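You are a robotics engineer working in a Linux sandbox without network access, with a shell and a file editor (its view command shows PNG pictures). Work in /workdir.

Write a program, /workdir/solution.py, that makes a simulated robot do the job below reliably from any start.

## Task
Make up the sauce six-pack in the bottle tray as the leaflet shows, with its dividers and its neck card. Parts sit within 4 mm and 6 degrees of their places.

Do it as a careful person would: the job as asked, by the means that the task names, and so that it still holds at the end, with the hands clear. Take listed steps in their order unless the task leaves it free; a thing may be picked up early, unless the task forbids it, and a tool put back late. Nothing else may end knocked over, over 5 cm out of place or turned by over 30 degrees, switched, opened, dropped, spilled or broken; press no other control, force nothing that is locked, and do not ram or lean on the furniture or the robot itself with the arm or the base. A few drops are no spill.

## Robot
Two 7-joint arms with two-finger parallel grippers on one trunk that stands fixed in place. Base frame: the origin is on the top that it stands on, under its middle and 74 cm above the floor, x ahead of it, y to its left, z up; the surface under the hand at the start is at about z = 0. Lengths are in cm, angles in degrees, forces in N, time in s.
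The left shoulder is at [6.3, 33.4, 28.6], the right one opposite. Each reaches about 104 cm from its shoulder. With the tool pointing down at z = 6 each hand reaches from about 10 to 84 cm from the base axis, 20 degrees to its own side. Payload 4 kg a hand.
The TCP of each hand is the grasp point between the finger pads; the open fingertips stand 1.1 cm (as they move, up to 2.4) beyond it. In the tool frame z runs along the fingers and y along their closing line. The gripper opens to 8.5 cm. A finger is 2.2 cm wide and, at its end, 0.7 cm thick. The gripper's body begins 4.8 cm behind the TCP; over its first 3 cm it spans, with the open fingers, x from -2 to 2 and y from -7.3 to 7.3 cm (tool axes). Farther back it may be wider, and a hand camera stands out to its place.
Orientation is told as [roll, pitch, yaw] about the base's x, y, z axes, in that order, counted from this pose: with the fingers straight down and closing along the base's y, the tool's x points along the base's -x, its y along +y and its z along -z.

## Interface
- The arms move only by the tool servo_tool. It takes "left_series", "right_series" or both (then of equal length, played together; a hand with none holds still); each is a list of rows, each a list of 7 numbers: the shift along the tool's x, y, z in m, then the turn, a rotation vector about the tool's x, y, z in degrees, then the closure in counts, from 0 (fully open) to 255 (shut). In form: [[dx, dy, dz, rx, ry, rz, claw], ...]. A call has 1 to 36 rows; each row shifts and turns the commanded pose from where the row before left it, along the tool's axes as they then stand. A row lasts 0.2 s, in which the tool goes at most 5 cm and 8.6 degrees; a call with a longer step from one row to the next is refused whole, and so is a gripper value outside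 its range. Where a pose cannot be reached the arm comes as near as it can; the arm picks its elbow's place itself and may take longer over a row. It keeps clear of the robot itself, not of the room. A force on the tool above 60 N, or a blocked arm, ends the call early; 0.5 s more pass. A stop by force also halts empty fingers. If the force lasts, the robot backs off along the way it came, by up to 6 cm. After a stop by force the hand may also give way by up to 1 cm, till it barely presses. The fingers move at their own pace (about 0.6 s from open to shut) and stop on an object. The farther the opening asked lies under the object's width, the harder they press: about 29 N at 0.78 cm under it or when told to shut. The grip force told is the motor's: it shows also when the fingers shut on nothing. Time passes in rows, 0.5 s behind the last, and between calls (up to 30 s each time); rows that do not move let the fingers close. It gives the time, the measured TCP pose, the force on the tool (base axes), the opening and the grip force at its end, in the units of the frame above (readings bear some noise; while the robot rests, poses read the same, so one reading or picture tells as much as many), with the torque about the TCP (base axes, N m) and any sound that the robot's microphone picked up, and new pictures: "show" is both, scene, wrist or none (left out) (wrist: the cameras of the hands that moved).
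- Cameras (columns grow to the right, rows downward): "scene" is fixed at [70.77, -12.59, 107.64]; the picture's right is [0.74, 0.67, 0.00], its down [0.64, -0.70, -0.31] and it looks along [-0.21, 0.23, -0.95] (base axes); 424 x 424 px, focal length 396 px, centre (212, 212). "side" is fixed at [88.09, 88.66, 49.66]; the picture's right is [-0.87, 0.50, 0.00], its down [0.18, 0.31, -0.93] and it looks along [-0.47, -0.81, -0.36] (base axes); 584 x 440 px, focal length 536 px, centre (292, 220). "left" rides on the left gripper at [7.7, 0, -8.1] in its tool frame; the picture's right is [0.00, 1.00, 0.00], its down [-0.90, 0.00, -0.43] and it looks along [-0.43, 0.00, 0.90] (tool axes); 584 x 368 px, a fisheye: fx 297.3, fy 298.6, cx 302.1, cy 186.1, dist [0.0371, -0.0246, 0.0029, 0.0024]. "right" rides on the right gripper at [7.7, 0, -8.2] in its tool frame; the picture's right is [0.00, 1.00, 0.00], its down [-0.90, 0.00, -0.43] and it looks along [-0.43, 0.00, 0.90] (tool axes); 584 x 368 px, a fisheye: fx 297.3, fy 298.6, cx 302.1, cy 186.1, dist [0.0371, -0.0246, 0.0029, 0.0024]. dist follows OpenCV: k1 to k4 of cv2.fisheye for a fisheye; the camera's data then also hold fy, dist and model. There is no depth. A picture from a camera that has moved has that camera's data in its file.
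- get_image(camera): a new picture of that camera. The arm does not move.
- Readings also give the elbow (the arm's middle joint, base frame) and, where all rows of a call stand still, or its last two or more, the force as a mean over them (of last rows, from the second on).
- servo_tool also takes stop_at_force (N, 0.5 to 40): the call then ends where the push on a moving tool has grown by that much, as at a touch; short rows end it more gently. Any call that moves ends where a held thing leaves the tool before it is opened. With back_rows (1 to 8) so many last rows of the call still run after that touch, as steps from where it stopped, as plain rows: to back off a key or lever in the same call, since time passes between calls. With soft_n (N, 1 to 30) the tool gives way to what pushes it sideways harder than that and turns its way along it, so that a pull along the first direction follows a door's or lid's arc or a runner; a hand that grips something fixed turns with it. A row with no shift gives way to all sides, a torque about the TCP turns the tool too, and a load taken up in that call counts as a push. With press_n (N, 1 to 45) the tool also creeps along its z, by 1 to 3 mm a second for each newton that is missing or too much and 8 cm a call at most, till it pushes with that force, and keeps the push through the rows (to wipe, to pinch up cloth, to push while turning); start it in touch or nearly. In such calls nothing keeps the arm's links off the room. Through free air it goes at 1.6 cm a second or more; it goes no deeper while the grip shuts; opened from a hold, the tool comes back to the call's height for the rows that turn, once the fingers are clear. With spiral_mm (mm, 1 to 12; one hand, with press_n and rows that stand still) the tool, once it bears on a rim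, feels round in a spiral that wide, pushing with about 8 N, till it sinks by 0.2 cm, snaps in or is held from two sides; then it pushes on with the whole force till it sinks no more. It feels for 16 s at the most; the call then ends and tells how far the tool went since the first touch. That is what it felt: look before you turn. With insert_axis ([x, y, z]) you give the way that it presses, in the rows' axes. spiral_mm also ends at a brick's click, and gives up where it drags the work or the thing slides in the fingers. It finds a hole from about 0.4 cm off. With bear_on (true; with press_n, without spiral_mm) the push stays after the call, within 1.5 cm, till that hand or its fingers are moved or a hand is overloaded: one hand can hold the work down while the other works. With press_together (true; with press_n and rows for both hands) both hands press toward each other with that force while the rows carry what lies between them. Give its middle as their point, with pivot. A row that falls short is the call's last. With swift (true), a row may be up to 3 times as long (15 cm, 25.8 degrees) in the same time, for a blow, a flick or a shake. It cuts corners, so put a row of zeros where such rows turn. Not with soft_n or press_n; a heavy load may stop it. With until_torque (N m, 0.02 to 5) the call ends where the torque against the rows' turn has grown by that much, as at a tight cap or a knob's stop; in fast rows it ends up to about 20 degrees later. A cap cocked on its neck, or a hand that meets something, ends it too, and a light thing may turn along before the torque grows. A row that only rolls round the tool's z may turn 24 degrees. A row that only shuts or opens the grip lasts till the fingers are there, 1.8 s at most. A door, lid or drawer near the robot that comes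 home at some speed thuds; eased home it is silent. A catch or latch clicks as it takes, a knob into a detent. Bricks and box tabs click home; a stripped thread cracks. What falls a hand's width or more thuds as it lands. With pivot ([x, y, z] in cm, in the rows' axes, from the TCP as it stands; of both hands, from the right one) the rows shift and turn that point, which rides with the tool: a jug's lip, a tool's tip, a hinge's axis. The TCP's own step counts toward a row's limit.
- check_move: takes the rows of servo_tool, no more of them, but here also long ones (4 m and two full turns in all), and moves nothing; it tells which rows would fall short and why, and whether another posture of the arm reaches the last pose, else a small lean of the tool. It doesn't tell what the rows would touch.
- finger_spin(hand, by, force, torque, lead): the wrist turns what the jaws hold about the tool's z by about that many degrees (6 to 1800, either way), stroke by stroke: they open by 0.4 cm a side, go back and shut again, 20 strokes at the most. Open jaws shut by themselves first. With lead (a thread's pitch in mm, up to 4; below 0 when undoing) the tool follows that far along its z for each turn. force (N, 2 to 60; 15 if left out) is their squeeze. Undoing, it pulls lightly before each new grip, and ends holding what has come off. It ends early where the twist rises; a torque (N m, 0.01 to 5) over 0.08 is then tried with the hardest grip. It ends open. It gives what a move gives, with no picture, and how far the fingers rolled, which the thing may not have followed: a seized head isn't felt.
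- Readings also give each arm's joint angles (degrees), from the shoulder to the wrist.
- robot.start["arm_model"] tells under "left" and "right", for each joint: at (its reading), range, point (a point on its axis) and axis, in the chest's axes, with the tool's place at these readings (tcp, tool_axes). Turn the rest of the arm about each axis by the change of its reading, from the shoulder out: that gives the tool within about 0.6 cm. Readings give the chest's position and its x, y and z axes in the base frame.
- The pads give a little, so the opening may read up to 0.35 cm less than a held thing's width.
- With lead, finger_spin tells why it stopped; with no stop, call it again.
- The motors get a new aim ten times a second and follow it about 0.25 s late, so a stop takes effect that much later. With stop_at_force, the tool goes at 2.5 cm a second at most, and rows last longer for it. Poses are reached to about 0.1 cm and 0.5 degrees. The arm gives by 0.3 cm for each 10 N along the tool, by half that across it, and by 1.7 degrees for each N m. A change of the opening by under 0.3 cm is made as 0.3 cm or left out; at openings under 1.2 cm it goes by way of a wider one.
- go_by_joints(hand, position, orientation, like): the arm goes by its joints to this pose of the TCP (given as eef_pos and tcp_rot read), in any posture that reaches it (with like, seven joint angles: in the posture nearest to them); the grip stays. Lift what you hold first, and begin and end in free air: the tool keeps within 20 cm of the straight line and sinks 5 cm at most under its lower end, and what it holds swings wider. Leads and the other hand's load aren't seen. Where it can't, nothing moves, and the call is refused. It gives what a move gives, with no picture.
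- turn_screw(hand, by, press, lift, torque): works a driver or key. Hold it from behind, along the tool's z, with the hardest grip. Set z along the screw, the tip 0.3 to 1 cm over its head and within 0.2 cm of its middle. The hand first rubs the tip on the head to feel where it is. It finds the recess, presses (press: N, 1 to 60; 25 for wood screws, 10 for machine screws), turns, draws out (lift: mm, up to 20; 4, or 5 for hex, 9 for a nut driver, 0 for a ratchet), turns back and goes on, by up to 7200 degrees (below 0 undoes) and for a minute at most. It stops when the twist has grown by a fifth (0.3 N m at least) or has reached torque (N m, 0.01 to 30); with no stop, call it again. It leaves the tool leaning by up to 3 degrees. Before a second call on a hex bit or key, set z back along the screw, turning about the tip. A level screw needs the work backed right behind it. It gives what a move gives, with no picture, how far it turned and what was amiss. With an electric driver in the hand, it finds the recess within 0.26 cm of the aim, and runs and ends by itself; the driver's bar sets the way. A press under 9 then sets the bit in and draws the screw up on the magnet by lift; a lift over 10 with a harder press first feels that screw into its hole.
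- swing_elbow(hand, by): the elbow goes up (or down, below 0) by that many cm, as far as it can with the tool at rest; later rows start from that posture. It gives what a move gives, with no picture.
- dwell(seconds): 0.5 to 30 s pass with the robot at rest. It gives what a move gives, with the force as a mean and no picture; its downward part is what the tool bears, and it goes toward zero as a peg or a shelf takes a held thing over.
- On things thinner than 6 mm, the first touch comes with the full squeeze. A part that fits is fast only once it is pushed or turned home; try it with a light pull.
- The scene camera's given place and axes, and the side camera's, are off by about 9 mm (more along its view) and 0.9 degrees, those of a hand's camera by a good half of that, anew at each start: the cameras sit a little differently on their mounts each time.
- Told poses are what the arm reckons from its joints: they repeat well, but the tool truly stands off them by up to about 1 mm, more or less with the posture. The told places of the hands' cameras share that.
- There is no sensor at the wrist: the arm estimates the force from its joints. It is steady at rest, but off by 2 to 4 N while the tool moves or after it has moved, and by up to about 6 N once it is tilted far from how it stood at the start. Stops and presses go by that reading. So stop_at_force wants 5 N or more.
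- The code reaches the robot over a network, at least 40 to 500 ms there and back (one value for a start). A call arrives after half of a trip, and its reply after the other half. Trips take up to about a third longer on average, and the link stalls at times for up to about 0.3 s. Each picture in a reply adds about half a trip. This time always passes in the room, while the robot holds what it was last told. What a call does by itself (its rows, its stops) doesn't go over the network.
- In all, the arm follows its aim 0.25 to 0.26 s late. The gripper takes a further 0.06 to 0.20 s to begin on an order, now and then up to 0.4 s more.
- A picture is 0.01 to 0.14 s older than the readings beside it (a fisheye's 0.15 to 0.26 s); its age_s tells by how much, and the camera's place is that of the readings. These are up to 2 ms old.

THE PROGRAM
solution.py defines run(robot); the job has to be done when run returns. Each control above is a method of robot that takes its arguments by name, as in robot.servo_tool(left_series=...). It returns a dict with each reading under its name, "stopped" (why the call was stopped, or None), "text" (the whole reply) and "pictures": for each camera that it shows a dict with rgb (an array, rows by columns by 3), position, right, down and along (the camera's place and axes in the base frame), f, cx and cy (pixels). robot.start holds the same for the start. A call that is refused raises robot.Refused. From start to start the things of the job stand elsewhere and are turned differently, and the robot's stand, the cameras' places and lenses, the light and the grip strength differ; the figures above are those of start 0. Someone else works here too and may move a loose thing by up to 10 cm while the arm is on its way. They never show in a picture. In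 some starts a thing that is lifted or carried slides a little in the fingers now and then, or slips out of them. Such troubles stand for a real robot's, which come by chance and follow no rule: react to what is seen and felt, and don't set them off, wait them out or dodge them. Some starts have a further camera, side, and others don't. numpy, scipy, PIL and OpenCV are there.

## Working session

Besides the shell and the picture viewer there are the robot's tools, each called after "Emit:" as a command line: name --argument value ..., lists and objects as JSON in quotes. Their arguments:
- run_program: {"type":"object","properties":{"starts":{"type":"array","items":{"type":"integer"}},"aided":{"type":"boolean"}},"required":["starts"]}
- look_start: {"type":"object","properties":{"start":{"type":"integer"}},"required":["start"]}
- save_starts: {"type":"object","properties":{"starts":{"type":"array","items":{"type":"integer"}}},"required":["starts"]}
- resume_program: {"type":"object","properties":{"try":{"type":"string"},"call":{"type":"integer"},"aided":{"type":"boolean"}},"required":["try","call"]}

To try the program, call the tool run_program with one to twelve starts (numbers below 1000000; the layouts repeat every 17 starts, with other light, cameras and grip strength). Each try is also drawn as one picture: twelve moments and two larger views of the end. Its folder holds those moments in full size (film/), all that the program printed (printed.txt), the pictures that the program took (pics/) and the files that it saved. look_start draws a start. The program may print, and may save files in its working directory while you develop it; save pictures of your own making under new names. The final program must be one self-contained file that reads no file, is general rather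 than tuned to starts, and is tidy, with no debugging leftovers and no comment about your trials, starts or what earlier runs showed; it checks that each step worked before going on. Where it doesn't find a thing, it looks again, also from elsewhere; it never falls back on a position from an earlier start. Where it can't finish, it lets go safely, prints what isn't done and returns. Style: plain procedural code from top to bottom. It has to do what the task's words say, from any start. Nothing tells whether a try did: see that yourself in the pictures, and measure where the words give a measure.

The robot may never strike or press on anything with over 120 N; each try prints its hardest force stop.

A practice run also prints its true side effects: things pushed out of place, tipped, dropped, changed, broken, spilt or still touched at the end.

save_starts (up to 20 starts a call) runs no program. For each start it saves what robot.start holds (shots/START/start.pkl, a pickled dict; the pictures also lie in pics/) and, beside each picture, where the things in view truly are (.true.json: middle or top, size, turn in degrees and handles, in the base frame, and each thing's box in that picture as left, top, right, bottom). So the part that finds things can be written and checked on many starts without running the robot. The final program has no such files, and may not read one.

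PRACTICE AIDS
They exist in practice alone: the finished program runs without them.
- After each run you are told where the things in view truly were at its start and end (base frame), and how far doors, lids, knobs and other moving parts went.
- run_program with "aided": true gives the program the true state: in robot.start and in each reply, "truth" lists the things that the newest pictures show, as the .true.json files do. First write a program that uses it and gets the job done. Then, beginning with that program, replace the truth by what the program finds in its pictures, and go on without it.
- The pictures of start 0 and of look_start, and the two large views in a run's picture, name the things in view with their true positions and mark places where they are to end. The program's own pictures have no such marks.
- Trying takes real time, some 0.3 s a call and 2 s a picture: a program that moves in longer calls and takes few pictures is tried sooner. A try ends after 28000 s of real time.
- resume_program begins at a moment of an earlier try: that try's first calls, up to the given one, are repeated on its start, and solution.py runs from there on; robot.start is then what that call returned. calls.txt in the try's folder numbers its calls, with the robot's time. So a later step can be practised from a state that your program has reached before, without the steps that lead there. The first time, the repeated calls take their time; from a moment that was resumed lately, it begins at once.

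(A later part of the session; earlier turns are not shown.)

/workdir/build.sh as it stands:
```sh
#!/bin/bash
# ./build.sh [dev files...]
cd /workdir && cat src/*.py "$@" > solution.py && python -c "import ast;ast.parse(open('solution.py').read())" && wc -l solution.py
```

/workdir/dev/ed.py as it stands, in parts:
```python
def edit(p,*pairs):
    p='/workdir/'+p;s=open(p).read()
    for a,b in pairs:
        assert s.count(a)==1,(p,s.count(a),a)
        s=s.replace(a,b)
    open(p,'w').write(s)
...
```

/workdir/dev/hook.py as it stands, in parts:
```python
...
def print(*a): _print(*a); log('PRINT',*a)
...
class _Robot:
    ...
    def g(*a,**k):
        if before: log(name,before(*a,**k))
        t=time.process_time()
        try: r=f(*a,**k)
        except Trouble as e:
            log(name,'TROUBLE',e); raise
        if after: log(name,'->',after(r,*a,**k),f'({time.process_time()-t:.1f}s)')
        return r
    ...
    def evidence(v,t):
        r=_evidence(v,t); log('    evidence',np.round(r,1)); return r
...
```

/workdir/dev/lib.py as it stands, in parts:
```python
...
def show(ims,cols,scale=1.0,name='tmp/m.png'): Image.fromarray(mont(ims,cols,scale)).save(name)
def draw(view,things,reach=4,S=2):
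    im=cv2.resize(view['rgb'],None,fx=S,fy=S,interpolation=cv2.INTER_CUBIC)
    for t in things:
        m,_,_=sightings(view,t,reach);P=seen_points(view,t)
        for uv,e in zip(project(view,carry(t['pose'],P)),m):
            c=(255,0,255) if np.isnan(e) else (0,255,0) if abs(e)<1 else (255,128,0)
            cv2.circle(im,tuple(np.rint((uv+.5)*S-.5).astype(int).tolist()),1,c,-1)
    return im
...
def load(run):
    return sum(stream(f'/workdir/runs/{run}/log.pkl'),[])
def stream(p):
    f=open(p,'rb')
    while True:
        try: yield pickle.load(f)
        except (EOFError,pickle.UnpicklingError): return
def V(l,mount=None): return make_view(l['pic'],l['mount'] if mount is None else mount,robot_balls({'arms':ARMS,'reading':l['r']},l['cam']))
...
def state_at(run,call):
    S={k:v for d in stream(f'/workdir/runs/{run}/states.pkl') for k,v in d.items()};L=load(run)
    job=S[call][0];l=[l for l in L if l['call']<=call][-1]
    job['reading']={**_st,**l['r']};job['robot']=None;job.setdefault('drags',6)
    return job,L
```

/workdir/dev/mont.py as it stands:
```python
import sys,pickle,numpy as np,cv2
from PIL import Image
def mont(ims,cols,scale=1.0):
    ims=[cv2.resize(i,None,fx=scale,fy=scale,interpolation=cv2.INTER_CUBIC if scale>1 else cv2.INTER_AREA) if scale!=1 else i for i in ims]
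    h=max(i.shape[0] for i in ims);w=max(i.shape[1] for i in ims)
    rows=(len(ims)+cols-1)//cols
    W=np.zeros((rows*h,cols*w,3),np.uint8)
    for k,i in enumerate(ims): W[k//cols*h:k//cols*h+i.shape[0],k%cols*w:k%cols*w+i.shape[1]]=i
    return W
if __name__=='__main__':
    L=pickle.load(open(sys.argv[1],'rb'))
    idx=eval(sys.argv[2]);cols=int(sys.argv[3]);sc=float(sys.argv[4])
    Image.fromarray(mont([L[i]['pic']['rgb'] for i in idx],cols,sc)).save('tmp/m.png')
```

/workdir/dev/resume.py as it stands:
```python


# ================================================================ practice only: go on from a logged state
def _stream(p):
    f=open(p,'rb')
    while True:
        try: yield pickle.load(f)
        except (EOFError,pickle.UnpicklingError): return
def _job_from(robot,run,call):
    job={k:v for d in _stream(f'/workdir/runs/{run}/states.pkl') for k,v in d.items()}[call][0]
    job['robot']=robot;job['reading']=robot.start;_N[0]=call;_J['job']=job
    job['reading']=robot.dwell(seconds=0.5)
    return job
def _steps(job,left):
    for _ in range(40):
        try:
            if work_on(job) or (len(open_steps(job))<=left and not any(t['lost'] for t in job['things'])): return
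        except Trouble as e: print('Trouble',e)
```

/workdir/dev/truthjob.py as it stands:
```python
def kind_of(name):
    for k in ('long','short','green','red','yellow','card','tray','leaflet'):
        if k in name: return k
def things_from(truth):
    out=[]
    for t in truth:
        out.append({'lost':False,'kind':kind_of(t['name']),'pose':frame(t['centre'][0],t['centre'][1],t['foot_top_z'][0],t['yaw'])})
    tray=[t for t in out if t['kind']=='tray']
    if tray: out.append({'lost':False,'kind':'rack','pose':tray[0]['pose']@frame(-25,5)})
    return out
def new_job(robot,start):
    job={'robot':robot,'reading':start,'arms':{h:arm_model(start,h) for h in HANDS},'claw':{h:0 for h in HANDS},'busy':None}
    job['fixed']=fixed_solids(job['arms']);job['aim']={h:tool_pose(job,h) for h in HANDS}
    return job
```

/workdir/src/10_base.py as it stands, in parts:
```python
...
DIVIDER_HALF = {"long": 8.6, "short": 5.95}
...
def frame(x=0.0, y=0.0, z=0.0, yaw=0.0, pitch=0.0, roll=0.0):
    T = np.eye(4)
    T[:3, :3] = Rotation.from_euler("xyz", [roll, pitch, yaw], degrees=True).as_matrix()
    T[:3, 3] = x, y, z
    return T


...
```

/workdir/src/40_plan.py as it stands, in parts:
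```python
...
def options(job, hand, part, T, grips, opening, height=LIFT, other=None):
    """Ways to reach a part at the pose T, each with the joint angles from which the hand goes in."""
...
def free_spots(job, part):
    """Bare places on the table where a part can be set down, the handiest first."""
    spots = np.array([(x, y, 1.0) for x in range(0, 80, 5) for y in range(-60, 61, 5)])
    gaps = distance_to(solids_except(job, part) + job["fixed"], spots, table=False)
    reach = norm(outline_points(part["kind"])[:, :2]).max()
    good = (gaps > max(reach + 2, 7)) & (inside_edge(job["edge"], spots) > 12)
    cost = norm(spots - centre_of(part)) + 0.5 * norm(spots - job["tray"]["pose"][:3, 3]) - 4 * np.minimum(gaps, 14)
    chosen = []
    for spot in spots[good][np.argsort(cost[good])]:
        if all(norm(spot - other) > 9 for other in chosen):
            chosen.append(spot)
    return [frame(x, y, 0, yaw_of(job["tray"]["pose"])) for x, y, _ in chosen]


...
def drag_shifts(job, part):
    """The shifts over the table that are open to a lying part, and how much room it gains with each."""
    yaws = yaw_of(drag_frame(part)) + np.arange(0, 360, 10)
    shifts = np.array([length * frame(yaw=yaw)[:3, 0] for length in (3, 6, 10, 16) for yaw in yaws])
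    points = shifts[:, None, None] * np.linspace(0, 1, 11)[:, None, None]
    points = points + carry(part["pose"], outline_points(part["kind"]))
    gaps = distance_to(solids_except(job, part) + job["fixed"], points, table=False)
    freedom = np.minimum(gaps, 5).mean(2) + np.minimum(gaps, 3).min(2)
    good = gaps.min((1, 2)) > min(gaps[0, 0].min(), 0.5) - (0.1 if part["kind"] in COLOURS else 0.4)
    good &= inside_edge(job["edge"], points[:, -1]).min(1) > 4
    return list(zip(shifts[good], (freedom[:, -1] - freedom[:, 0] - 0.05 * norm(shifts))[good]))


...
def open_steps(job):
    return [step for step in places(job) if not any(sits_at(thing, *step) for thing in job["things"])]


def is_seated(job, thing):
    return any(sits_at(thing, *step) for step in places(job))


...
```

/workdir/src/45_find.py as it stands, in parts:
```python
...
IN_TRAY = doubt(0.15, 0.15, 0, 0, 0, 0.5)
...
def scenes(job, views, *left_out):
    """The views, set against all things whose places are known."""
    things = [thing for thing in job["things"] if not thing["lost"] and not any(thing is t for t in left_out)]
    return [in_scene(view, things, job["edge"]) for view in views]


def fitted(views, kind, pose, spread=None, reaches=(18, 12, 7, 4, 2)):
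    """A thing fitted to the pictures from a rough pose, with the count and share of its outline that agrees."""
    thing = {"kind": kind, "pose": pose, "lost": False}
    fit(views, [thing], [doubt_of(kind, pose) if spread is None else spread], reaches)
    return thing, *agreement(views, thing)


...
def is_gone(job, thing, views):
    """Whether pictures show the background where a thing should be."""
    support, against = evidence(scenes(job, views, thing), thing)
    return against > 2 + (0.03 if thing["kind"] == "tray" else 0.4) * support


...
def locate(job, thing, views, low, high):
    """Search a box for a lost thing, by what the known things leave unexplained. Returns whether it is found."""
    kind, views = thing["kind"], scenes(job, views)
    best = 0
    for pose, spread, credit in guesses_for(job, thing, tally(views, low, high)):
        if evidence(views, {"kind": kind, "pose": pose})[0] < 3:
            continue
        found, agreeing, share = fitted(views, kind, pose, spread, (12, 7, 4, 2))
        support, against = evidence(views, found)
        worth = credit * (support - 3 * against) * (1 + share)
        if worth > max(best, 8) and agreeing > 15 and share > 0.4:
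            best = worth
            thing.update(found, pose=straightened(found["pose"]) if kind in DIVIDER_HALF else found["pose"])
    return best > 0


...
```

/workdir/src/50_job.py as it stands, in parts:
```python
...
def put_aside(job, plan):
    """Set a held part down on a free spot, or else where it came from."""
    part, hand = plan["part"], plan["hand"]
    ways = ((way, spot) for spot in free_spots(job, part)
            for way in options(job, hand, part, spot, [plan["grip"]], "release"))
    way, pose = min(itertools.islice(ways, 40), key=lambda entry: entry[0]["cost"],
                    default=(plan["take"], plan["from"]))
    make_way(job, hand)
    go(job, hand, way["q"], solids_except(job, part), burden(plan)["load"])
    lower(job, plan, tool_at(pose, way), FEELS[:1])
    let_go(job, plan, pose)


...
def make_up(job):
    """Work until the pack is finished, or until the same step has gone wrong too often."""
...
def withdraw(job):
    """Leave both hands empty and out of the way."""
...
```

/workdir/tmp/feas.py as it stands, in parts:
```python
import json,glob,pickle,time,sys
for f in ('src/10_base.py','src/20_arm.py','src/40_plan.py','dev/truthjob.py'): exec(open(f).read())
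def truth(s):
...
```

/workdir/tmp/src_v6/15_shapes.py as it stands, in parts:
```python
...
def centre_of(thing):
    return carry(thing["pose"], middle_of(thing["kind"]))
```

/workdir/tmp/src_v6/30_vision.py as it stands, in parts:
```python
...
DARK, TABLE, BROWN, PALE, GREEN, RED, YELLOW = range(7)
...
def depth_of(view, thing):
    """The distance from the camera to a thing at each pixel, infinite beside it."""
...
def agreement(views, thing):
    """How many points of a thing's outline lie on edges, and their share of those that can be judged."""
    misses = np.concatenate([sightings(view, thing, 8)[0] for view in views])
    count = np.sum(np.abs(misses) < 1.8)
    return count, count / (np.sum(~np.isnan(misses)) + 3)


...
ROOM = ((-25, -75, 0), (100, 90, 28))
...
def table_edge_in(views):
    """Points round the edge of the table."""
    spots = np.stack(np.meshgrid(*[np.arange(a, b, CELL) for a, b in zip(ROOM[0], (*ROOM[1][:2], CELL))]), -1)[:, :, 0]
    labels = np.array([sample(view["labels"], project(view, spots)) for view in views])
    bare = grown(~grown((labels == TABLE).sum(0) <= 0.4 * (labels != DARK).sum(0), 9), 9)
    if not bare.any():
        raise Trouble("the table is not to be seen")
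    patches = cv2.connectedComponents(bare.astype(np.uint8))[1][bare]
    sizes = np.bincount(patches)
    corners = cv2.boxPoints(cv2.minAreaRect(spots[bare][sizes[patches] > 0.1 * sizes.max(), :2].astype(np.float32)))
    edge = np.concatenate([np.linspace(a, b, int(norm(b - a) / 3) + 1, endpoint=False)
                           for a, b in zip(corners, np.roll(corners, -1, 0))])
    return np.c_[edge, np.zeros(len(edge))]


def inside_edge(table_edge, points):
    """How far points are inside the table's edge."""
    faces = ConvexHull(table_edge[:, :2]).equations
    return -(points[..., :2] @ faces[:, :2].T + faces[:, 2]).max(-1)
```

```bash
cd /workdir; cat > tmp/p1.py <<'E'
exec(open('dev/ed.py').read())
edit('src/50_job.py',
('''    ways = ((way, spot) for spot in free_spots(job, part)
            for way in options(job, hand, part, spot, [plan["grip"]], "release"))
''','''    spots = [spot @ frame(yaw=yaw) for spot in free_spots(job, part) for yaw in (0, 60, 120)]
    ways = ((way, spot) for spot in spots for way in options(job, hand, part, spot, [plan["grip"]], "release"))
'''))
E
python tmp/p1.py; cat > tmp/n.py <<'E'
exec(open('dev/lib.py').read())
job,L=state_at('022_start409',234)
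for hand,plan in job['held'].items():
    part=plan['part'];S=[s@frame(yaw=y) for s in free_spots(job,part) for y in (0,60,120)];print(hand,[(s[:2,3],len(o)) for s in S if (o:=options(job,hand,part,s,[plan['grip']],'release'))])
for d in sorted(glob.glob('runs/02[02]_*')):
    L=load(d.split('/')[1]);g=[l for l in L if 'pack_is_whole' in l['tag']]
    if not g: continue
    S={k:v for x in stream(f'{d}/states.pkl') for k,v in x.items()};edge=list(S.values())[0][0]['edge']
    things=g[0]['things'];job={'things':things,'edge':edge};t=[t for t in things if t['kind']=='tray'][0]
    print(d[-3:],np.round(evidence(scenes(job,[V(l) for l in g],t),t),1),end='; ')
E
OMP_NUM_THREADS=1 python tmp/n.py; cat > dev/x1.py <<'E'
def _run(robot):
    job=_job_from(robot,'022_start409',{171:77,232:111,306:161}[int(robot.start['t'])])
    _steps(job,6); withdraw(job); print([k for k,_ in open_steps(job)])
E
./build.sh dev/hook.py dev/resume.py dev/x1.py; sed -n '77p;111p;161p' runs/022_start409/calls.txt
```

```text
right []
300 [77.3  0. ]; 301 [63.9  0. ]; 302 [72.  0.]; 304 [72.3  0. ]; 305 [75.6  0. ]; 306 [67.2  0. ]; 307 [69.6  0. ]; 308 [77.1  0. ]; 309 [78.8  0. ]; 310 [67.8  0. ]; 311 [68.5  0. ]; 400 [74.1  0. ]; 401 [78.1  0. ]; 402 [71.4  0. ]; 403 [63.5  0. ]; 404 [71.5  0. ]; 405 [60.7  0. ]; 406 [67.  0.]; 407 [68.1  0. ]; 408 [69.5  0. ]; 409 [62.6  0.6]; 410 [65.8  0. ]; 411 [77.2  0. ]; 2138 solution.py
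77 172.0 s get_image
111 233.0 s get_image
161 306.3 s servo_tool
```

```bash
cd /workdir; cat > dev/x1.py <<'E'
def _run(robot):
    job=_job_from(robot,'022_start409',77 if robot.start['t']<200 else 111 if robot.start['t']<250 else 161)
    if robot.start['t']>250: make_up(job)
    else: _steps(job,6)
    withdraw(job); print([k for k,_ in open_steps(job)],job['tray']['lost'])
E
./build.sh dev/hook.py dev/resume.py dev/x1.py
```

```text
2140 solution.py
```

Emit:
resume_program --try "022_start409" --call 77

```text
start 409: the program ran to its end; ended at 764 s after 286 calls; force stops 0; side effects: none; picture: runs/023_start409/film.png
truly, at the start (base frame, cm): long divider middle [21.9, -0.7, 3.5], turned 45.0 degrees; short divider middle [27.6, -6.4, 3.5], turned 45.0 degrees; short divider middle [24.7, -3.5, 3.5], turned 45.0 degrees; red sauce bottle middle [63.6, 48.1, 6.5], turned -82.0 degrees; red sauce bottle middle [52.7, 1.5, 6.5], turned -107.0 degrees; green sauce bottle middle [53.1, 29.5, 6.5], turned 155.0 degrees; green sauce bottle middle [62.0, 18.8, 6.5], turned -171.0 degrees; yellow sauce bottle middle [69.4, 9.1, 6.5], turned -23.0 degrees; yellow sauce bottle middle [71.3, 21.3, 6.5], turned -3.0 degrees; neck card middle [34.5, -15.8, 3.2], turned 132.0 degrees; six-pack leaflet middle [23.0, 24.2, 13.3], turned 41.0 degrees; bottle tray middle [46.0, 10.6, 2.6], turned 45.0 degrees
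truly, at the end (base frame, cm): long divider middle [46.1, 10.5, 3.2], turned 45.0 degrees; short divider middle [48.0, 12.4, 3.2], turned -45.0 degrees; short divider middle [44.2, 8.6, 3.2], turned -45.0 degrees; red sauce bottle middle [63.6, 48.1, 6.5], turned -82.0 degrees; red sauce bottle middle [52.7, 1.5, 6.5], turned -107.0 degrees; green sauce bottle middle [44.0, 12.5, 6.7], turned 136.0 degrees; green sauce bottle middle [62.0, 18.8, 6.5], turned -171.0 degrees; yellow sauce bottle middle [69.4, 9.1, 6.5], turned -23.0 degrees; yellow sauce bottle middle [71.3, 21.3, 6.5], turned -3.0 degrees; neck card middle [34.5, -15.8, 3.2], turned 132.0 degrees
Trouble the short divider is not in the hand
Trouble the short divider is not to be found
Trouble the short divider does not go down into its place
Trouble the short divider does not go down into its place
['green', 'red', 'red', 'yellow', 'yellow', 'card'] False
t 763.7 calls 363 cpu 136 MB 264
```

Emit:
resume_program --try "022_start409" --call 111

```text
start 409: the program ran to its end; ended at 319 s after 44 calls; force stops 0; side effects: none; picture: runs/024_start409/film.png
truly, at the start (base frame, cm): long divider middle [21.9, -0.7, 3.5], turned 45.0 degrees; short divider middle [27.6, -6.4, 3.5], turned 45.0 degrees; short divider middle [24.7, -3.5, 3.5], turned 45.0 degrees; red sauce bottle middle [63.6, 48.1, 6.5], turned -82.0 degrees; red sauce bottle middle [52.7, 1.5, 6.5], turned -107.0 degrees; green sauce bottle middle [53.1, 29.5, 6.5], turned 155.0 degrees; green sauce bottle middle [62.0, 18.8, 6.5], turned -171.0 degrees; yellow sauce bottle middle [69.4, 9.1, 6.5], turned -23.0 degrees; yellow sauce bottle middle [71.3, 21.3, 6.5], turned -3.0 degrees; neck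 card middle [34.5, -15.8, 3.2], turned 132.0 degrees; six-pack leaflet middle [23.0, 24.2, 13.3], turned 41.0 degrees; bottle tray middle [46.0, 10.6, 2.6], turned 45.0 degrees
truly, at the end (base frame, cm): long divider middle [45.8, 10.6, 3.2], turned 45.0 degrees; short divider middle [47.6, 12.6, 3.2], turned -45.0 degrees; short divider middle [43.8, 8.7, 3.2], turned -45.0 degrees; red sauce bottle middle [63.6, 48.1, 6.5], turned -82.0 degrees; red sauce bottle middle [52.7, 1.5, 6.5], turned -107.0 degrees; green sauce bottle middle [44.2, 12.5, 6.7], turned 136.0 degrees; green sauce bottle middle [62.0, 18.8, 6.5], turned -171.0 degrees; yellow sauce bottle middle [69.4, 9.1, 6.5], turned -23.0 degrees; yellow sauce bottle middle [71.3, 21.3, 6.5], turned -3.0 degrees; neck card middle [34.5, -15.8, 3.2], turned 132.0 degrees
['green', 'red', 'red', 'yellow', 'yellow', 'card'] False
t 318.9 calls 155 cpu 8 MB 175
```

Emit:
resume_program --try "022_start409" --call 161

```text
start 409: the program ran to its end; ended at 594 s after 173 calls; force stops 0; side effects: none; picture: runs/025_start409/film.png
truly, at the start (base frame, cm): long divider middle [21.9, -0.7, 3.5], turned 45.0 degrees; short divider middle [27.6, -6.4, 3.5], turned 45.0 degrees; short divider middle [24.7, -3.5, 3.5], turned 45.0 degrees; red sauce bottle middle [63.6, 48.1, 6.5], turned -82.0 degrees; red sauce bottle middle [52.7, 1.5, 6.5], turned -107.0 degrees; green sauce bottle middle [53.1, 29.5, 6.5], turned 155.0 degrees; green sauce bottle middle [62.0, 18.8, 6.5], turned -171.0 degrees; yellow sauce bottle middle [69.4, 9.1, 6.5], turned -23.0 degrees; yellow sauce bottle middle [71.3, 21.3, 6.5], turned -3.0 degrees; neck card middle [34.5, -15.8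, 3.2], turned 132.0 degrees; six-pack leaflet middle [23.0, 24.2, 13.3], turned 41.0 degrees; bottle tray middle [46.0, 10.6, 2.6], turned 45.0 degrees
truly, at the end (base frame, cm): long divider middle [45.8, 10.6, 3.2], turned 45.0 degrees; short divider middle [47.6, 12.5, 3.2], turned -45.0 degrees; short divider middle [43.9, 8.7, 3.2], turned -45.0 degrees; red sauce bottle middle [44.1, 5.0, 6.7], turned -91.0 degrees; red sauce bottle middle [47.9, 16.1, 6.7], turned -102.0 degrees; green sauce bottle middle [44.1, 12.5, 6.7], turned 136.0 degrees; green sauce bottle middle [47.8, 8.7, 6.7], turned 177.0 degrees; yellow sauce bottle middle [51.6, 12.5, 6.7], turned -75.0 degrees; yellow sauce bottle middle [40.4, 8.8, 6.7], turned -49.0 degrees; neck card middle [46.0, 10.6, 12.5], turned -135.0 degrees
Trouble: the red bottle is not in the hand.
[] False
t 593.5 calls 334 cpu 30 MB 188
```

```bash
cd /workdir; for r in 023 024; do echo "#### $r"; grep -v "fitted\|set_grip\|force on the tool ch" runs/${r}_start409/log.txt | cut -c1-200 | head -75; done; echo; grep -v "set_grip" runs/025_start409/log.txt | cut -c1-200 | head -12
```

```text
#### 023
[ 173.2 c78] plan_step ======== short
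[ 173.2 c78] plan_step -> right cost 2.6 grip 0.3,2.6 lean 0 to [47.88 12.47  0.3 ] lean 0 | short at [27.66 -6.5   3.5 ] yaw 44.9 lean 0 (0.3s)
[ 184.8 c86] approach -> (True, 'short at [27.78 -6.42  3.5 ] yaw 43.0 lean 0') (0.6s)
[ 190.5 c90]   stopped servo_tool stopped in row 4 (right hand): the held thing left the tool; the commanded pose is now the measured one
[ 191.8 c90] take TROUBLE the short divider is not in the hand
[ 191.8 c90] PRINT Trouble the short divider is not in the hand
[ 191.8 c90] free_hands 
[ 196.8 c95] find_again short LOST at [27.75 -6.43 11.02] yaw -137.1 lean 0
[ 212.5 c105]   GONE [4, 5, 6, 7, 8, 9] short at [44.13  8.72  3.2 ] yaw 135.0 lean 0 (17.20053482055664, 16.555273056030273)
[ 212.5 c105] locate -> (True, [4, 5, 6, 7, 8, 9]) (2.0s)
[ 212.5 c105] find_again -> short at [28.23 -5.89  3.5 ] yaw 44.5 lean 0 (4.0s)
[ 218.8 c107] find_again short LOST at [44.13  8.72  3.2 ] yaw 135.0 lean 0
[ 238.2 c117] locate -> (False, [10, 11, 12, 13, 14, 15]) (0.9s)
[ 284.7 c136] locate -> (False, [10, 11, 12, 13, 14, 15, 16, 17, 18, 19, 20, 21, 22, 23]) (4.9s)
[ 284.7 c136] find_again TROUBLE the short divider is not to be found
[ 284.7 c136] PRINT Trouble the short divider is not to be found
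[ 292.6 c138] find_again short LOST at [44.13  8.72  3.2 ] yaw 135.0 lean 0
[ 316.3 c149] locate -> (False, [24, 25, 26, 27, 28, 29]) (0.8s)
[ 364.1 c168] locate -> (True, [24, 25, 26, 27, 28, 29, 30, 31, 32, 33, 34, 35, 36, 37]) (5.1s)
[ 364.1 c168] find_again -> short at [-22.86 -19.36   2.9 ] yaw 135.5 lean 0 (9.6s)
[ 364.1 c168] plan_step ======== short
[ 364.1 c168] plan_step -> right cost 2.8 grip 0.3,2.6 lean 0 to [44.13  8.72  0.3 ] lean 0 | short at [28.24 -5.87  3.5 ] yaw 44.7 lean 0 (44.5s)
[ 407.0 c177] approach -> (True, 'short at [28.19 -5.87  3.5 ] yaw 44.7 lean 0') (0.7s)
[ 414.2 c181] take -> 0.27 (0.0s)
[ 419.0 c184] aim_at_tray -> [-0.01 -0.03 -0.   -0.    0.   -0.12] (0.2s)
[ 443.1 c205] lower -> (False, array([ 0.41, -0.04, -4.02, -0.2 , -0.4 ,  0.19]), [0.9, -3.2, -4.8]) (0.1s)
[ 444.1 c206] PRINT Trouble the short divider does not go down into its place
[ 444.1 c206] free_hands 
[ 445.2 c207] put_aside 
[ 455.2 c212] lower -> (False, array([-0.1 , -0.03, -2.18, -0.3 , -0.1 ,  0.1 ]), [-1.2, -0.7, -0.5]) (0.0s)
[ 459.2 c216] find_again short LOST at [28.19 -5.87  3.5 ] yaw 44.7 lean 0
[ 477.2 c226] locate -> (True, [43, 44, 45, 46, 47, 48]) (1.9s)
[ 477.2 c226] find_again -> short at [28.3  -6.01  3.5 ] yaw 44.3 lean 0 (4.1s)
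[ 477.2 c226] plan_step ======== short
[ 477.2 c226] plan_step -> right cost 2.6 grip 0.3,2.6 lean 0 to [44.13  8.72  0.3 ] lean 0 | short at [28.3  -6.01  3.5 ] yaw 44.3 lean 0 (42.1s)
[ 518.5 c234] approach -> (True, 'short at [28.21 -5.86  3.5 ] yaw 44.6 lean 0') (0.6s)
[ 525.5 c238] take -> 0.27 (0.0s)
[ 530.8 c240] aim_at_tray -> [-0.02 -0.02 -0.   -0.    0.   -0.04] (0.2s)
[ 554.6 c261] lower -> (False, array([ 0.39,  0.05, -3.43, -0.1 , -0.6 , -0.1 ]), [-2.9, 0.4, -2.6]) (0.1s)
[ 555.6 c262] PRINT Trouble the short divider does not go down into its place
[ 555.6 c262] free_hands 
[ 556.7 c263] put_aside 
[ 567.2 c267] lower -> (False, array([ 0.07,  0.03, -2.1 , -0.1 ,  0.1 , -0.16]), [0.6, 0.0, -2.0]) (0.0s)
[ 571.2 c271] find_again short LOST at [28.21 -5.86  3.5 ] yaw 44.6 lean 0
[ 595.2 c281]   GONE [54, 55, 56, 57, 58, 59] short at [-22.7  -19.56   2.9 ] yaw 135.2 lean 0 (1.2991212606430054, 3.2306127548217773)
[ 595.2 c281]   GONE [54, 55, 56, 57, 58, 59] short at [-22.7  -19.56   2.9 ] yaw 135.2 lean 0 (1.2991212606430054, 3.2306127548217773)
[ 595.2 c281] locate -> (True, [54, 55, 56, 57, 58, 59]) (2.4s)
[ 595.2 c281] find_again -> short at [26.04 -3.83  2.29] yaw 44.8 lean 90 (4.8s)
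[ 602.2 c283] find_again short LOST at [-22.7  -19.56   2.9 ] yaw 135.2 lean 0
[ 620.1 c294] locate -> (True, [60, 61, 62, 63, 64, 65]) (1.8s)
[ 620.1 c294] find_again -> short at [44.21  8.71  3.2 ] yaw 135.0 lean 0 (3.9s)
[ 620.1 c294] plan_step ======== short
[ 620.1 c294] plan_step -> left cost 12.3 grip 5.8,7.2 lean 90 to [30.  0. 13.] lean 45 | short at [25.37 -4.25  2.6 ] yaw 45.1 lean 89 ONWARD right cost 10.1 grip 0.3,2.6 lean 10 to [47.88 12.47  0.3
[ 656.9 c306] approach -> (False, 'short at [25.95 -3.87  2.36] yaw 44.8 lean 89') (4.8s)
[ 656.9 c306] plan_step ======== short
[ 656.9 c306] plan_step -> left cost 11.1 grip 5.8,7.2 lean 90 to [30.  0. 13.] lean 45 | short at [25.95 -3.87  2.36] yaw 44.8 lean 89 ONWARD right cost 11.0 grip 0.3,2.6 lean 10 to [47.88 12.47  0.3
[ 663.9 c314] approach -> (True, 'short at [25.96 -3.85  2.34] yaw 44.8 lean 89') (0.6s)
[ 671.6 c318] take -> 5.85 (0.0s)
[ 700.9 c330] take -> 0.27 (0.0s)
[ 706.1 c332] aim_at_tray -> [-0.1   0.04  0.02  0.02  0.    0.09] (0.2s)
[ 711.2 c334] lower -> (True, array([ 0.02, -0.04, -0.05,  0.03, -0.  ,  0.17]), [-0.5, -0.3, 2.2]) (0.0s)
[ 716.3 c338]     evidence [17.9  0.1]
[ 716.3 c338] sits_right -> (True, 75, 'short at [47.88 12.47  3.2 ] yaw 135.0 lean 0') (0.2s)
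[ 716.3 c338] plan_step ======== green
[ 716.3 c338] plan_step -> left cost 1.6 grip 2.6,5.0 lean 0 to [44.14 12.47  0.3 ] lean 0 | green at [53.23 29.57  6.45] yaw 2.7 lean 0 (1.5s)
[ 735.2 c347] approach -> (True, 'green at [53.17 29.5   6.45] yaw 4.2 lean 0') (0.5s)
[ 744.0 c351] take -> 2.55 (0.0s)
[ 746.7 c354] aim_at_tray -> [-0.09  0.01  0.    0.    0.    0.  ] (0.2s)
[ 751.8 c356] lower -> (True, array([ 0.03,  0.06,  0.01, -0.1 ,  0.2 , -0.14]), [-1.0, -0.5, -1.1]) (0.0s)
[ 754.1 c359]     evidence [15.4  0. ]
[ 754.1 c359] sits_right -> (True, 80, 'green at [44.14 12.47  6.75] yaw 45.0 lean 0') (0.1s)
[ 763.7 c363] PRINT ['green', 'red', 'red', 'yellow', 'yellow', 'card'] False
#### 024
[ 233.7 c112] plan_step ======== short
[ 233.7 c112] plan_step -> left cost 14.3 grip 0.3,2.6 lean 40 to [47.88 12.47  0.3 ] lean 0 | short at [48.87 13.21  6.14] yaw -46.3 lean 90 (1.1s)
[ 253.4 c122]   GONE [0, 1, 2] short at [48.87 13.21  6.14] yaw -46.3 lean 90 (1.6451269388198853, 22.05772590637207)
[ 253.4 c122] approach -> (False, 'short LOST at [48.87 13.21  6.14] yaw -46.3 lean 90') (0.7s)
[ 256.8 c124] find_again short LOST at [48.87 13.21  6.14] yaw -46.3 lean 90
[ 281.9 c134] locate -> (True, [3, 4, 5, 6, 7, 8]) (1.6s)
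[ 281.9 c134] find_again -> short at [47.65 12.53  3.2 ] yaw 134.8 lean 0 (3.8s)
[ 281.9 c134] plan_step ======== green
[ 281.9 c134] plan_step -> left cost 0.4 grip 2.6,5.0 lean 0 to [44.14 12.47  0.3 ] lean 0 | green at [53.24 29.48  6.45] yaw 4.3 lean 0 (1.5s)
[ 290.4 c139] approach -> (True, 'green at [53.18 29.52  6.45] yaw 3.6 lean 0') (0.4s)
[ 299.1 c143] take -> 2.55 (0.0s)
[ 301.8 c146] aim_at_tray -> [0.03 0.08 0.   0.   0.   0.  ] (0.2s)
[ 306.8 c148] lower -> (True, array([-0.  ,  0.  ,  0.02, -0.  ,  0.1 ,  0.06]), [-0.9, 0.2, -2.2]) (0.0s)
[ 309.2 c151]     evidence [15.7  0. ]
[ 309.2 c151] sits_right -> (True, 13, 'green at [44.14 12.47  6.75] yaw 45.0 lean 0') (0.1s)
[ 318.9 c155] PRINT ['green', 'red', 'red', 'yellow', 'yellow', 'card'] False

[ 307.9 c162] free_hands 
[ 313.1 c167] find_again short LOST at [47.82 12.38  7.96] yaw 134.7 lean 0
[ 334.6 c178]     fitted [0, 1, 2, 3, 4, 5] card at [ 34.6  -15.74   3.2 ] yaw 132.2 lean 0 505 0.95
[ 334.6 c178]     fitted [0, 1, 2, 3, 4, 5] green at [53.23 29.49  6.45] yaw 5.2 lean 0 125 0.97
[ 334.6 c178]     fitted [0, 1, 2, 3, 4, 5] green at [62.14 18.8   6.45] yaw -2.4 lean 0 122 0.95
[ 334.6 c178]     fitted [0, 1, 2, 3, 4, 5] red at [63.83 48.23  6.45] yaw 0.3 lean 0 36 0.75
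[ 334.6 c178]     fitted [0, 1, 2, 3, 4, 5] red at [52.79  1.5   6.45] yaw 9.3 lean 0 132 0.92
[ 334.6 c178]     fitted [0, 1, 2, 3, 4, 5] yellow at [69.55  9.15  6.45] yaw 6.7 lean 0 127 0.93
[ 334.6 c178]     fitted [0, 1, 2, 3, 4, 5] yellow at [71.49 21.29  6.45] yaw 1.5 lean 0 81 0.89
[ 334.6 c178]     fitted [0, 1, 2, 3, 4, 5] leaflet at [22.99 24.27 13.29] yaw 40.7 lean 0 296 0.91
[ 334.6 c178]     fitted [0, 1, 2, 3, 4, 5] short at [47.76 12.52  3.2 ] yaw 134.7 lean 0 305 0.76
[ 334.6 c178]     fitted [0, 1, 2, 3, 4, 5] short at [47.75 12.53  2.9 ] yaw 134.8 lean 1 264 0.87
```

```bash
cd /workdir; cat > tmp/n.py <<'E'
exec(open('dev/lib.py').read())
L=load('023_start409');S={k:v for x in stream('runs/023_start409/states.pkl') for k,v in x.items()};edge=list(S.values())[0][0]['edge']
ims=[];ims2=[]
things=L[4]['things'];job={'things':things,'edge':edge}
t=[t for t in things if t['kind']=='short' and not t['lost']][0]
for n in (4,5,6,7,8,10,11,12):
    v=scenes(job,[V(L[n])],t)[0];e=evidence([v],t)
    dep=depth_of(v,t);front=dep<v['depth']
    if not front.any(): continue
    size=np.where(front,dep,0)/v['focal'][0];inner=cv2.distanceTransform(front.astype(np.uint8),cv2.DIST_L2,3)*size>.35
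    bad=inner&~np.isin(v['clues'][0],(DARK,PALE))
    hsv=cv2.cvtColor(v['rgb']/np.float32(255),cv2.COLOR_RGB2HSV)
    tr=(depth_of(v,things[0])<=v['depth'])&(depth_of(v,things[0])<dep)
    print(n,np.round(e,1),'bad hsv',np.percentile(hsv[bad],[10,50,90],axis=0).T.ravel() if bad.any() else '','tray sat',np.percentile(hsv[tr][:,1],[2,10,50]))
    r,c=np.argwhere(front).mean(0).astype(int);r=np.clip(r,50,len(dep)-50);c=np.clip(c,50,dep.shape[1]-50)
    a=v['rgb'].copy();b=a.copy();b[bad]=(255,0,255)
    f=lambda x:cv2.resize(x[r-50:r+50,c-50:c+50],None,fx=2.2,fy=2.2,interpolation=cv2.INTER_NEAREST)
    ims.append(f(a));ims2.append(f(b))
show(ims+ims2,len(ims))
E
OMP_NUM_THREADS=1 python tmp/n.py
```

```text
4 [3.7 0.9] bad hsv [35.18 35.68 36.32  0.47  0.49  0.51  0.45  0.81  0.88] tray sat [0.34 0.54 0.68]
5 [3.7 1.2] bad hsv [34.72 35.53 36.3   0.48  0.51  0.52  0.26  0.69  0.82] tray sat [0.35 0.55 0.69]
6 [7.8 9.4] bad hsv [31.87 34.   35.68  0.48  0.52  0.56  0.21  0.25  0.35] tray sat [0.16 0.47 0.68]
7 [0.  3.7] bad hsv [31.87 33.75 35.62  0.51  0.53  0.61  0.23  0.24  0.28] tray sat [0.12 0.18 0.62]
8 [0.4 1.4] bad hsv [38.14 39.69 41.49  0.49  0.64  0.76  0.32  0.37  0.6 ] tray sat [0.22 0.45 0.63]
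10 [5.2 0.5] bad hsv [35.47 36.21 37.14  0.47  0.5   0.51  0.5   0.61  0.76] tray sat [0.23 0.54 0.68]
11 [9.1 0. ] bad hsv  tray sat [0.36 0.54 0.66]
12 [3.2 0.1] bad hsv [35.46 36.   36.85  0.46  0.47  0.48  0.72  0.77  0.8 ] tray sat [0.25 0.53 0.67]
```

View /workdir/tmp/m.png

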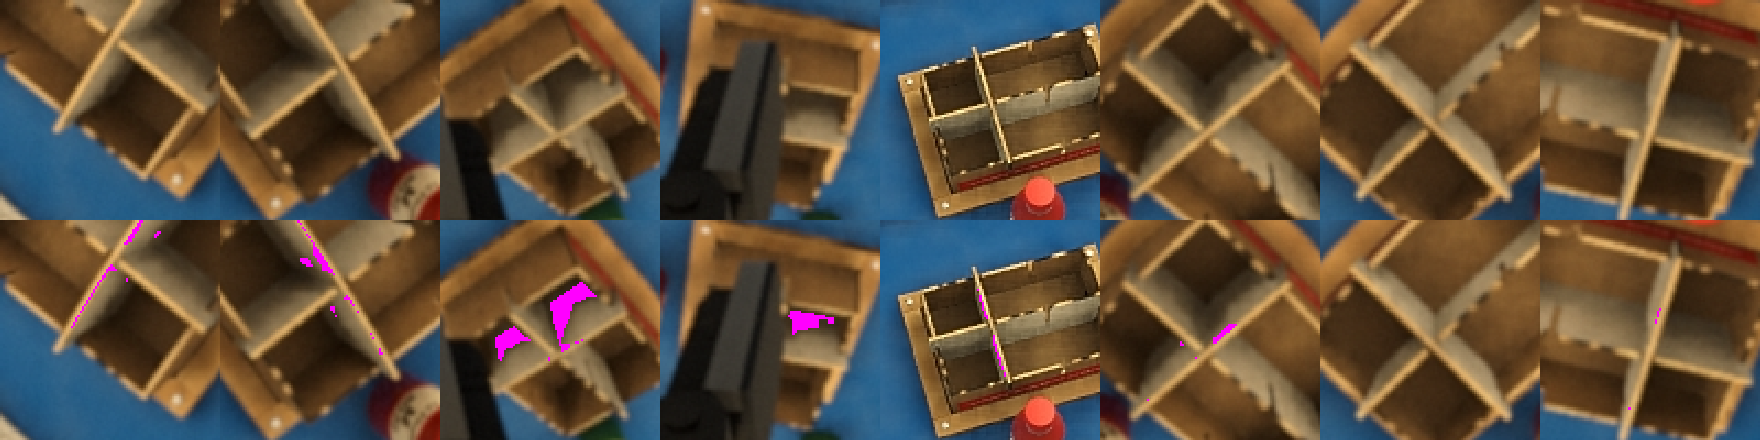

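```bash
cd /workdir; grep -n "fitted.*short at \[44\.\|fitted.*short at \[43\." runs/023_start409/log.txt | cut -c1-150; cat > tmp/n.py <<'E'
exec(open('dev/lib.py').read())
L=load('023_start409');S={k:v for x in stream('runs/023_start409/states.pkl') for k,v in x.items()};edge=list(S.values())[0][0]['edge']
job,_=state_at('023_start409',107)
t=[t for t in job['things'] if t['lost']][0]
for ns in (range(10,16),range(24,30),range(24,38)):
    vs=scenes(job,[V(L[n]) for n in ns])
    f,a,s=fitted(vs,'short',t['pose'],IN_TRAY,(12,7,4,2));print(list(ns),a,s,[np.round(evidence([v],f),1) for v in vs])
ph={'kind':'short','pose':frame(-22.86,-19.36,0,135.5)}
print([(n,np.round(evidence([v],ph),1)) for n,v in zip(range(24,38),vs)],agreement(vs,ph),inside_edge(job['edge'],centre_of(ph)))
ims=[]
for n,v in zip(range(24,38),vs):
    if evidence([v],ph)[0]>1: ims.append(draw(v,[ph],S=1))
ims+=[draw(v,[f],S=2)[150:518,300:884] for v in vs[:3]]
show(ims,3)
E
OMP_NUM_THREADS=1 python tmp/n.py
```

```text
22:[ 212.5 c105]     fitted [4, 5, 6, 7, 8, 9] short at [43.74  8.33  3.2 ] yaw 135.1 lean 0 126 0.41
49:[ 238.2 c117]     fitted [10, 11, 12, 13, 14, 15] short at [44.28  9.02  3.2 ] yaw 135.3 lean 0 171 0.36
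50:[ 238.2 c117]     fitted [10, 11, 12, 13, 14, 15] short at [43.01  9.77  2.9 ] yaw -42.9 lean 2 57 0.15
70:[ 316.3 c149]     fitted [24, 25, 26, 27, 28, 29] short at [44.09  8.69  3.2 ] yaw 135.2 lean 0 157 0.32
112:[ 477.2 c226]     fitted [43, 44, 45, 46, 47, 48] short at [43.8   8.52  3.2 ] yaw 135.2 lean 0 123 0.48
161:[ 595.2 c281]     fitted [54, 55, 56, 57, 58, 59] short at [44.08  8.49  3.2 ] yaw 135.1 lean 0 177 0.46
189:[ 620.1 c294]     fitted [60, 61, 62, 63, 64, 65] short at [44.21  8.71  3.2 ] yaw 135.0 lean 0 49 0.71
[10, 11, 12, 13, 14, 15] 171 0.35550935550935553 [array([5.2, 2. ]), array([8.4, 0. ]), array([3.1, 0. ]), array([6.6, 2.4]), array([0., 0.]), array([1.6, 0. ])]
[24, 25, 26, 27, 28, 29] 157 0.3184584178498986 [array([1.3, 1.2]), array([13.1,  0. ]), array([3.4, 0. ]), array([10.3,  1.9]), array([0.4, 1.7]), array([1.7, 0. ])]
[24, 25, 26, 27, 28, 29, 30, 31, 32, 33, 34, 35, 36, 37] 241 0.3442857142857143 [array([1.3, 1.4]), array([13.2,  0. ]), array([3.5, 0. ]), array([10.3,  1.8]), array([0.4, 1.4]), array([1.6, 0. ]), array([5.7, 0. ]), array([0., 0.]), array([0.8, 1.3]), array([0., 0.]), array([4.5, 1.7]), array([0., 0.]), array([0.4, 1.3]), array([1.6, 0. ])]
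[(24, array([0., 0.])), (25, array([0., 0.])), (26, array([0., 0.])), (27, array([0., 0.])), (28, array([0., 0.])), (29, array([0., 0.])), (30, array([0., 0.])), (31, array([0., 0.])), (32, array([7.5, 0. ])), (33, array([0., 0.])), (34, array([0., 0.])), (35, array([7.5, 0. ])), (36, array([0., 0.])), (37, array([0., 0.]))] (np.int64(61), np.float64(0.5648148148148148)) 0.7636711416158093
```

View /workdir/tmp/m.png

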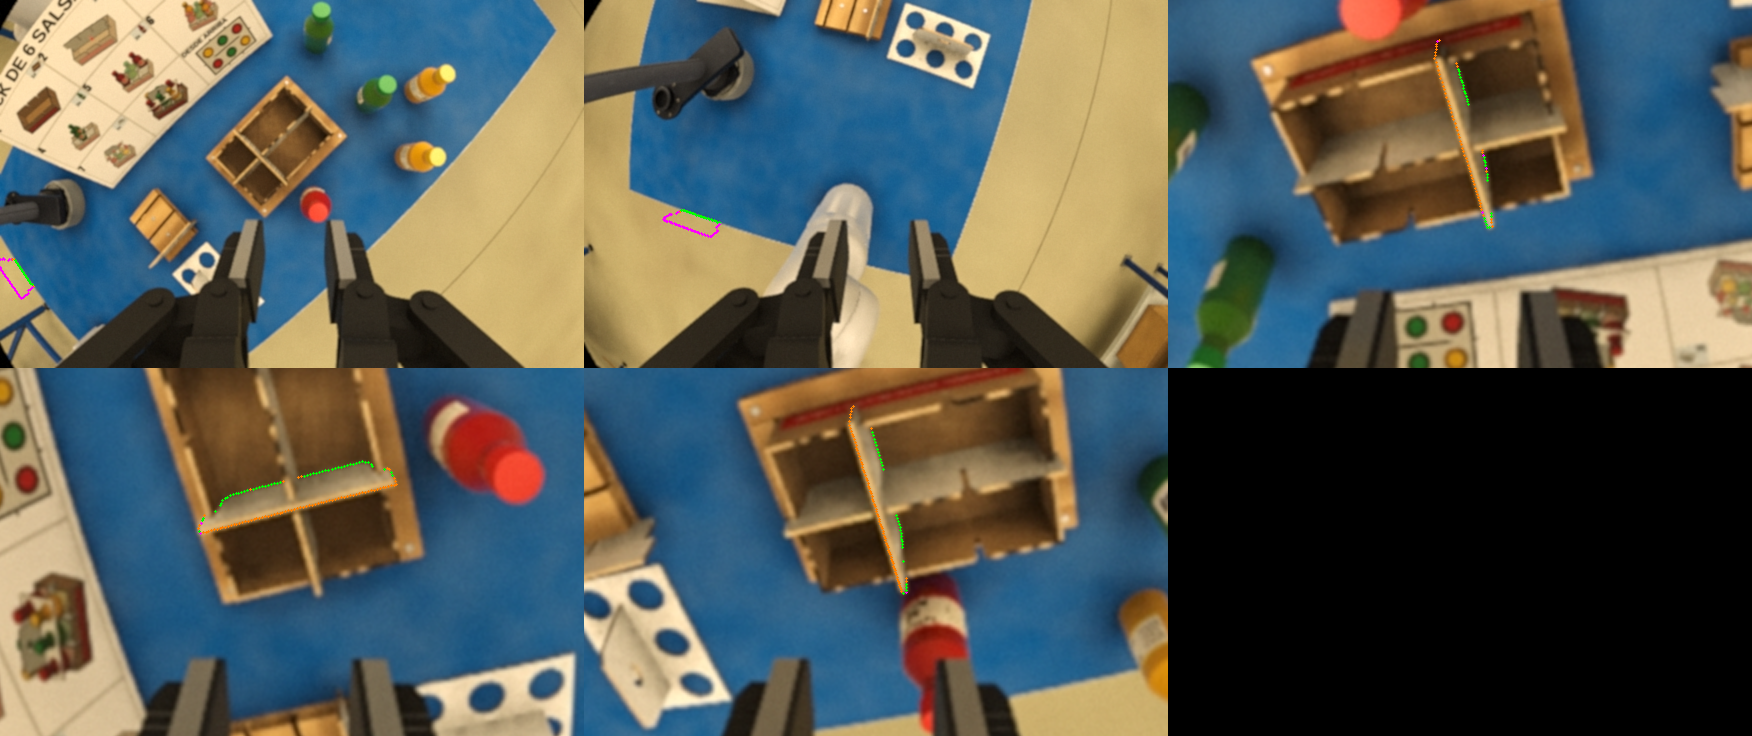

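```bash
cd /workdir; cat > tmp/p1.py <<'E'
exec(open('dev/ed.py').read())
edit('src/45_find.py',
('''    """Whether pictures show the background where a thing should be."""
    support, against = evidence(scenes(job, views, thing), thing)
''','''    """Whether pictures show the background where a thing should be. In the tray a divider is partly as brown as it."""
    support, against = evidence(scenes(job, views, thing), thing)
    if thing["kind"] in DIVIDER_HALF and is_seated(job, thing):
        return against > 6 + 2 * support
'''),
('''        worth = credit * (support - 3 * against) * (1 + share)
        if worth > max(best, 8) and agreeing > 15 and share > 0.4:
''','''        shaded = kind in DIVIDER_HALF and spread is IN_TRAY
        worth = credit * (support - (1.5 if shaded else 3) * against) * (1 + share)
        if worth > max(best, 8) and agreeing > 15 and share > (0.25 if shaded else 0.4):
'''))
edit('src/30_vision.py',
('''    """Points round the edge of the table."""''','''    """Points round the table, a little inside its edge."""'''),
('''    corners = cv2.boxPoints(cv2.minAreaRect(spots[bare][sizes[patches] > 0.1 * sizes.max(), :2].astype(np.float32)))
''','''    middle, sides, angle = cv2.minAreaRect(spots[bare][sizes[patches] > 0.1 * sizes.max(), :2].astype(np.float32))
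    corners = cv2.boxPoints((middle, (sides[0] - 4, sides[1] - 4), angle))
'''))
edit('src/40_plan.py',('(inside_edge(job["edge"], spots) > 12)','(inside_edge(job["edge"], spots) > reach + 3)'),
('points[:, -1]).min(1) > 4','points[:, -1]).min(1) > 2'))
E
python tmp/p1.py; cat tmp/a.py | head -30; cat tmp/c.py | head -30; cat > tmp/n.py <<'E'
exec(open('dev/lib.py').read())
L=load('023_start409')
job,_=state_at('023_start409',107)
e=job['edge'];c=e.mean(0);job['edge']=table_edge_in([V(x) for x in load('022_start409')[:11]]);print(inside_edge(e,job['edge']).min())
t=[t for t in job['things'] if t['lost']][0]
for ns in (range(10,16),range(24,30),range(24,38)):
    t['lost']=True;print(locate(job,t,[V(L[n]) for n in ns],*(ROOM if len(ns)>8 else ((20,-20,0),(70,35,28)))),centre_of(t))
t['lost']=True;job['things'].append({**t,'lost':False});print(locate(job,t,[V(L[n]) for n in ns],*ROOM),centre_of(t))
E
OMP_NUM_THREADS=1 python tmp/n.py
```

```text
exec(open('dev/lib.py').read())
import re
for d in sorted(glob.glob('runs/00[89]_*')):
    r=d.split('/')[-1];ms=re.findall(r'locate -> \(\w+, (\[.*?\])',open(d+'/log.txt').read())
    if not ms: continue
    L=load(r)
    for m in ms[:3]:
        ns=eval(m)
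        if len(ns)>6: continue
        job=job_at(L,ns[0]);views=[V(L[n]) for n in ns];thing=[t for t in job['things'] if t['lost']][0]
        t0=time.time();near=centre_of(thing)*(1,1,0)
        notice_moved(job,views);n=sum(t['lost'] for t in job['things'])
        ok=locate(job,thing,views,near-(28,28,0),near+28)
        print(r,ns[0],n,ok,err(thing,[t for n in ns for t in L[n]['truth']]),round(time.time()-t0,1))
exec(open('dev/lib.py').read())
for d in sorted(glob.glob('runs/00[89]_*'))[int(sys.argv[1])::2]:
    r=d.split('/')[-1];L=load(r)
    n=[i for i,l in enumerate(L) if l['things']][0]
    truth={}
    for l in L[:n]:
        for t in l['truth']: truth[t['name'],tuple(np.round(t['centre']))]=t
    for side in (1,0):
        if side and not any(l['cam']=='side' for l in L[:n]): continue
        job=new_job(None,{**_st,**L[n]['r']});job['mounts']={};job['things']=[]
        views=[make_view(l['pic'],job['mounts'].setdefault(l['cam'],np.zeros(6)),robot_balls({'arms':ARMS,'reading':l['r']},l['cam'])) for l in L[:n] if side or l['cam']!='side']
        t0=time.time();miss=find_things(job,views);es=[]
        for t in job['things']:
            ts=[x for x in truth.values() if kind_of(x['name'])==t['kind']]
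            if not ts: continue
            c=centre_of(t);x=min(ts,key=lambda x:norm(c[:2]-x['centre'][:2]))
            es.append(f"{t['kind'][:2]}{norm(c[:2]-x['centre'][:2]):.1f}"+(f"/{(yaw_of(t['pose'])-x['yaw']+90)%180-90:.0f}" if t['kind'] not in COLOURS else ''))
        print(r,len(views),miss,' '.join(es),f'{time.time()-t0:.0f}s',flush=True)
1.0699284323547715
True [44.28  9.02  3.2 ]
True [44.09  8.69  3.2 ]
True [44.15  8.71  3.2 ]
False [44.15  8.71  3.2 ]
```

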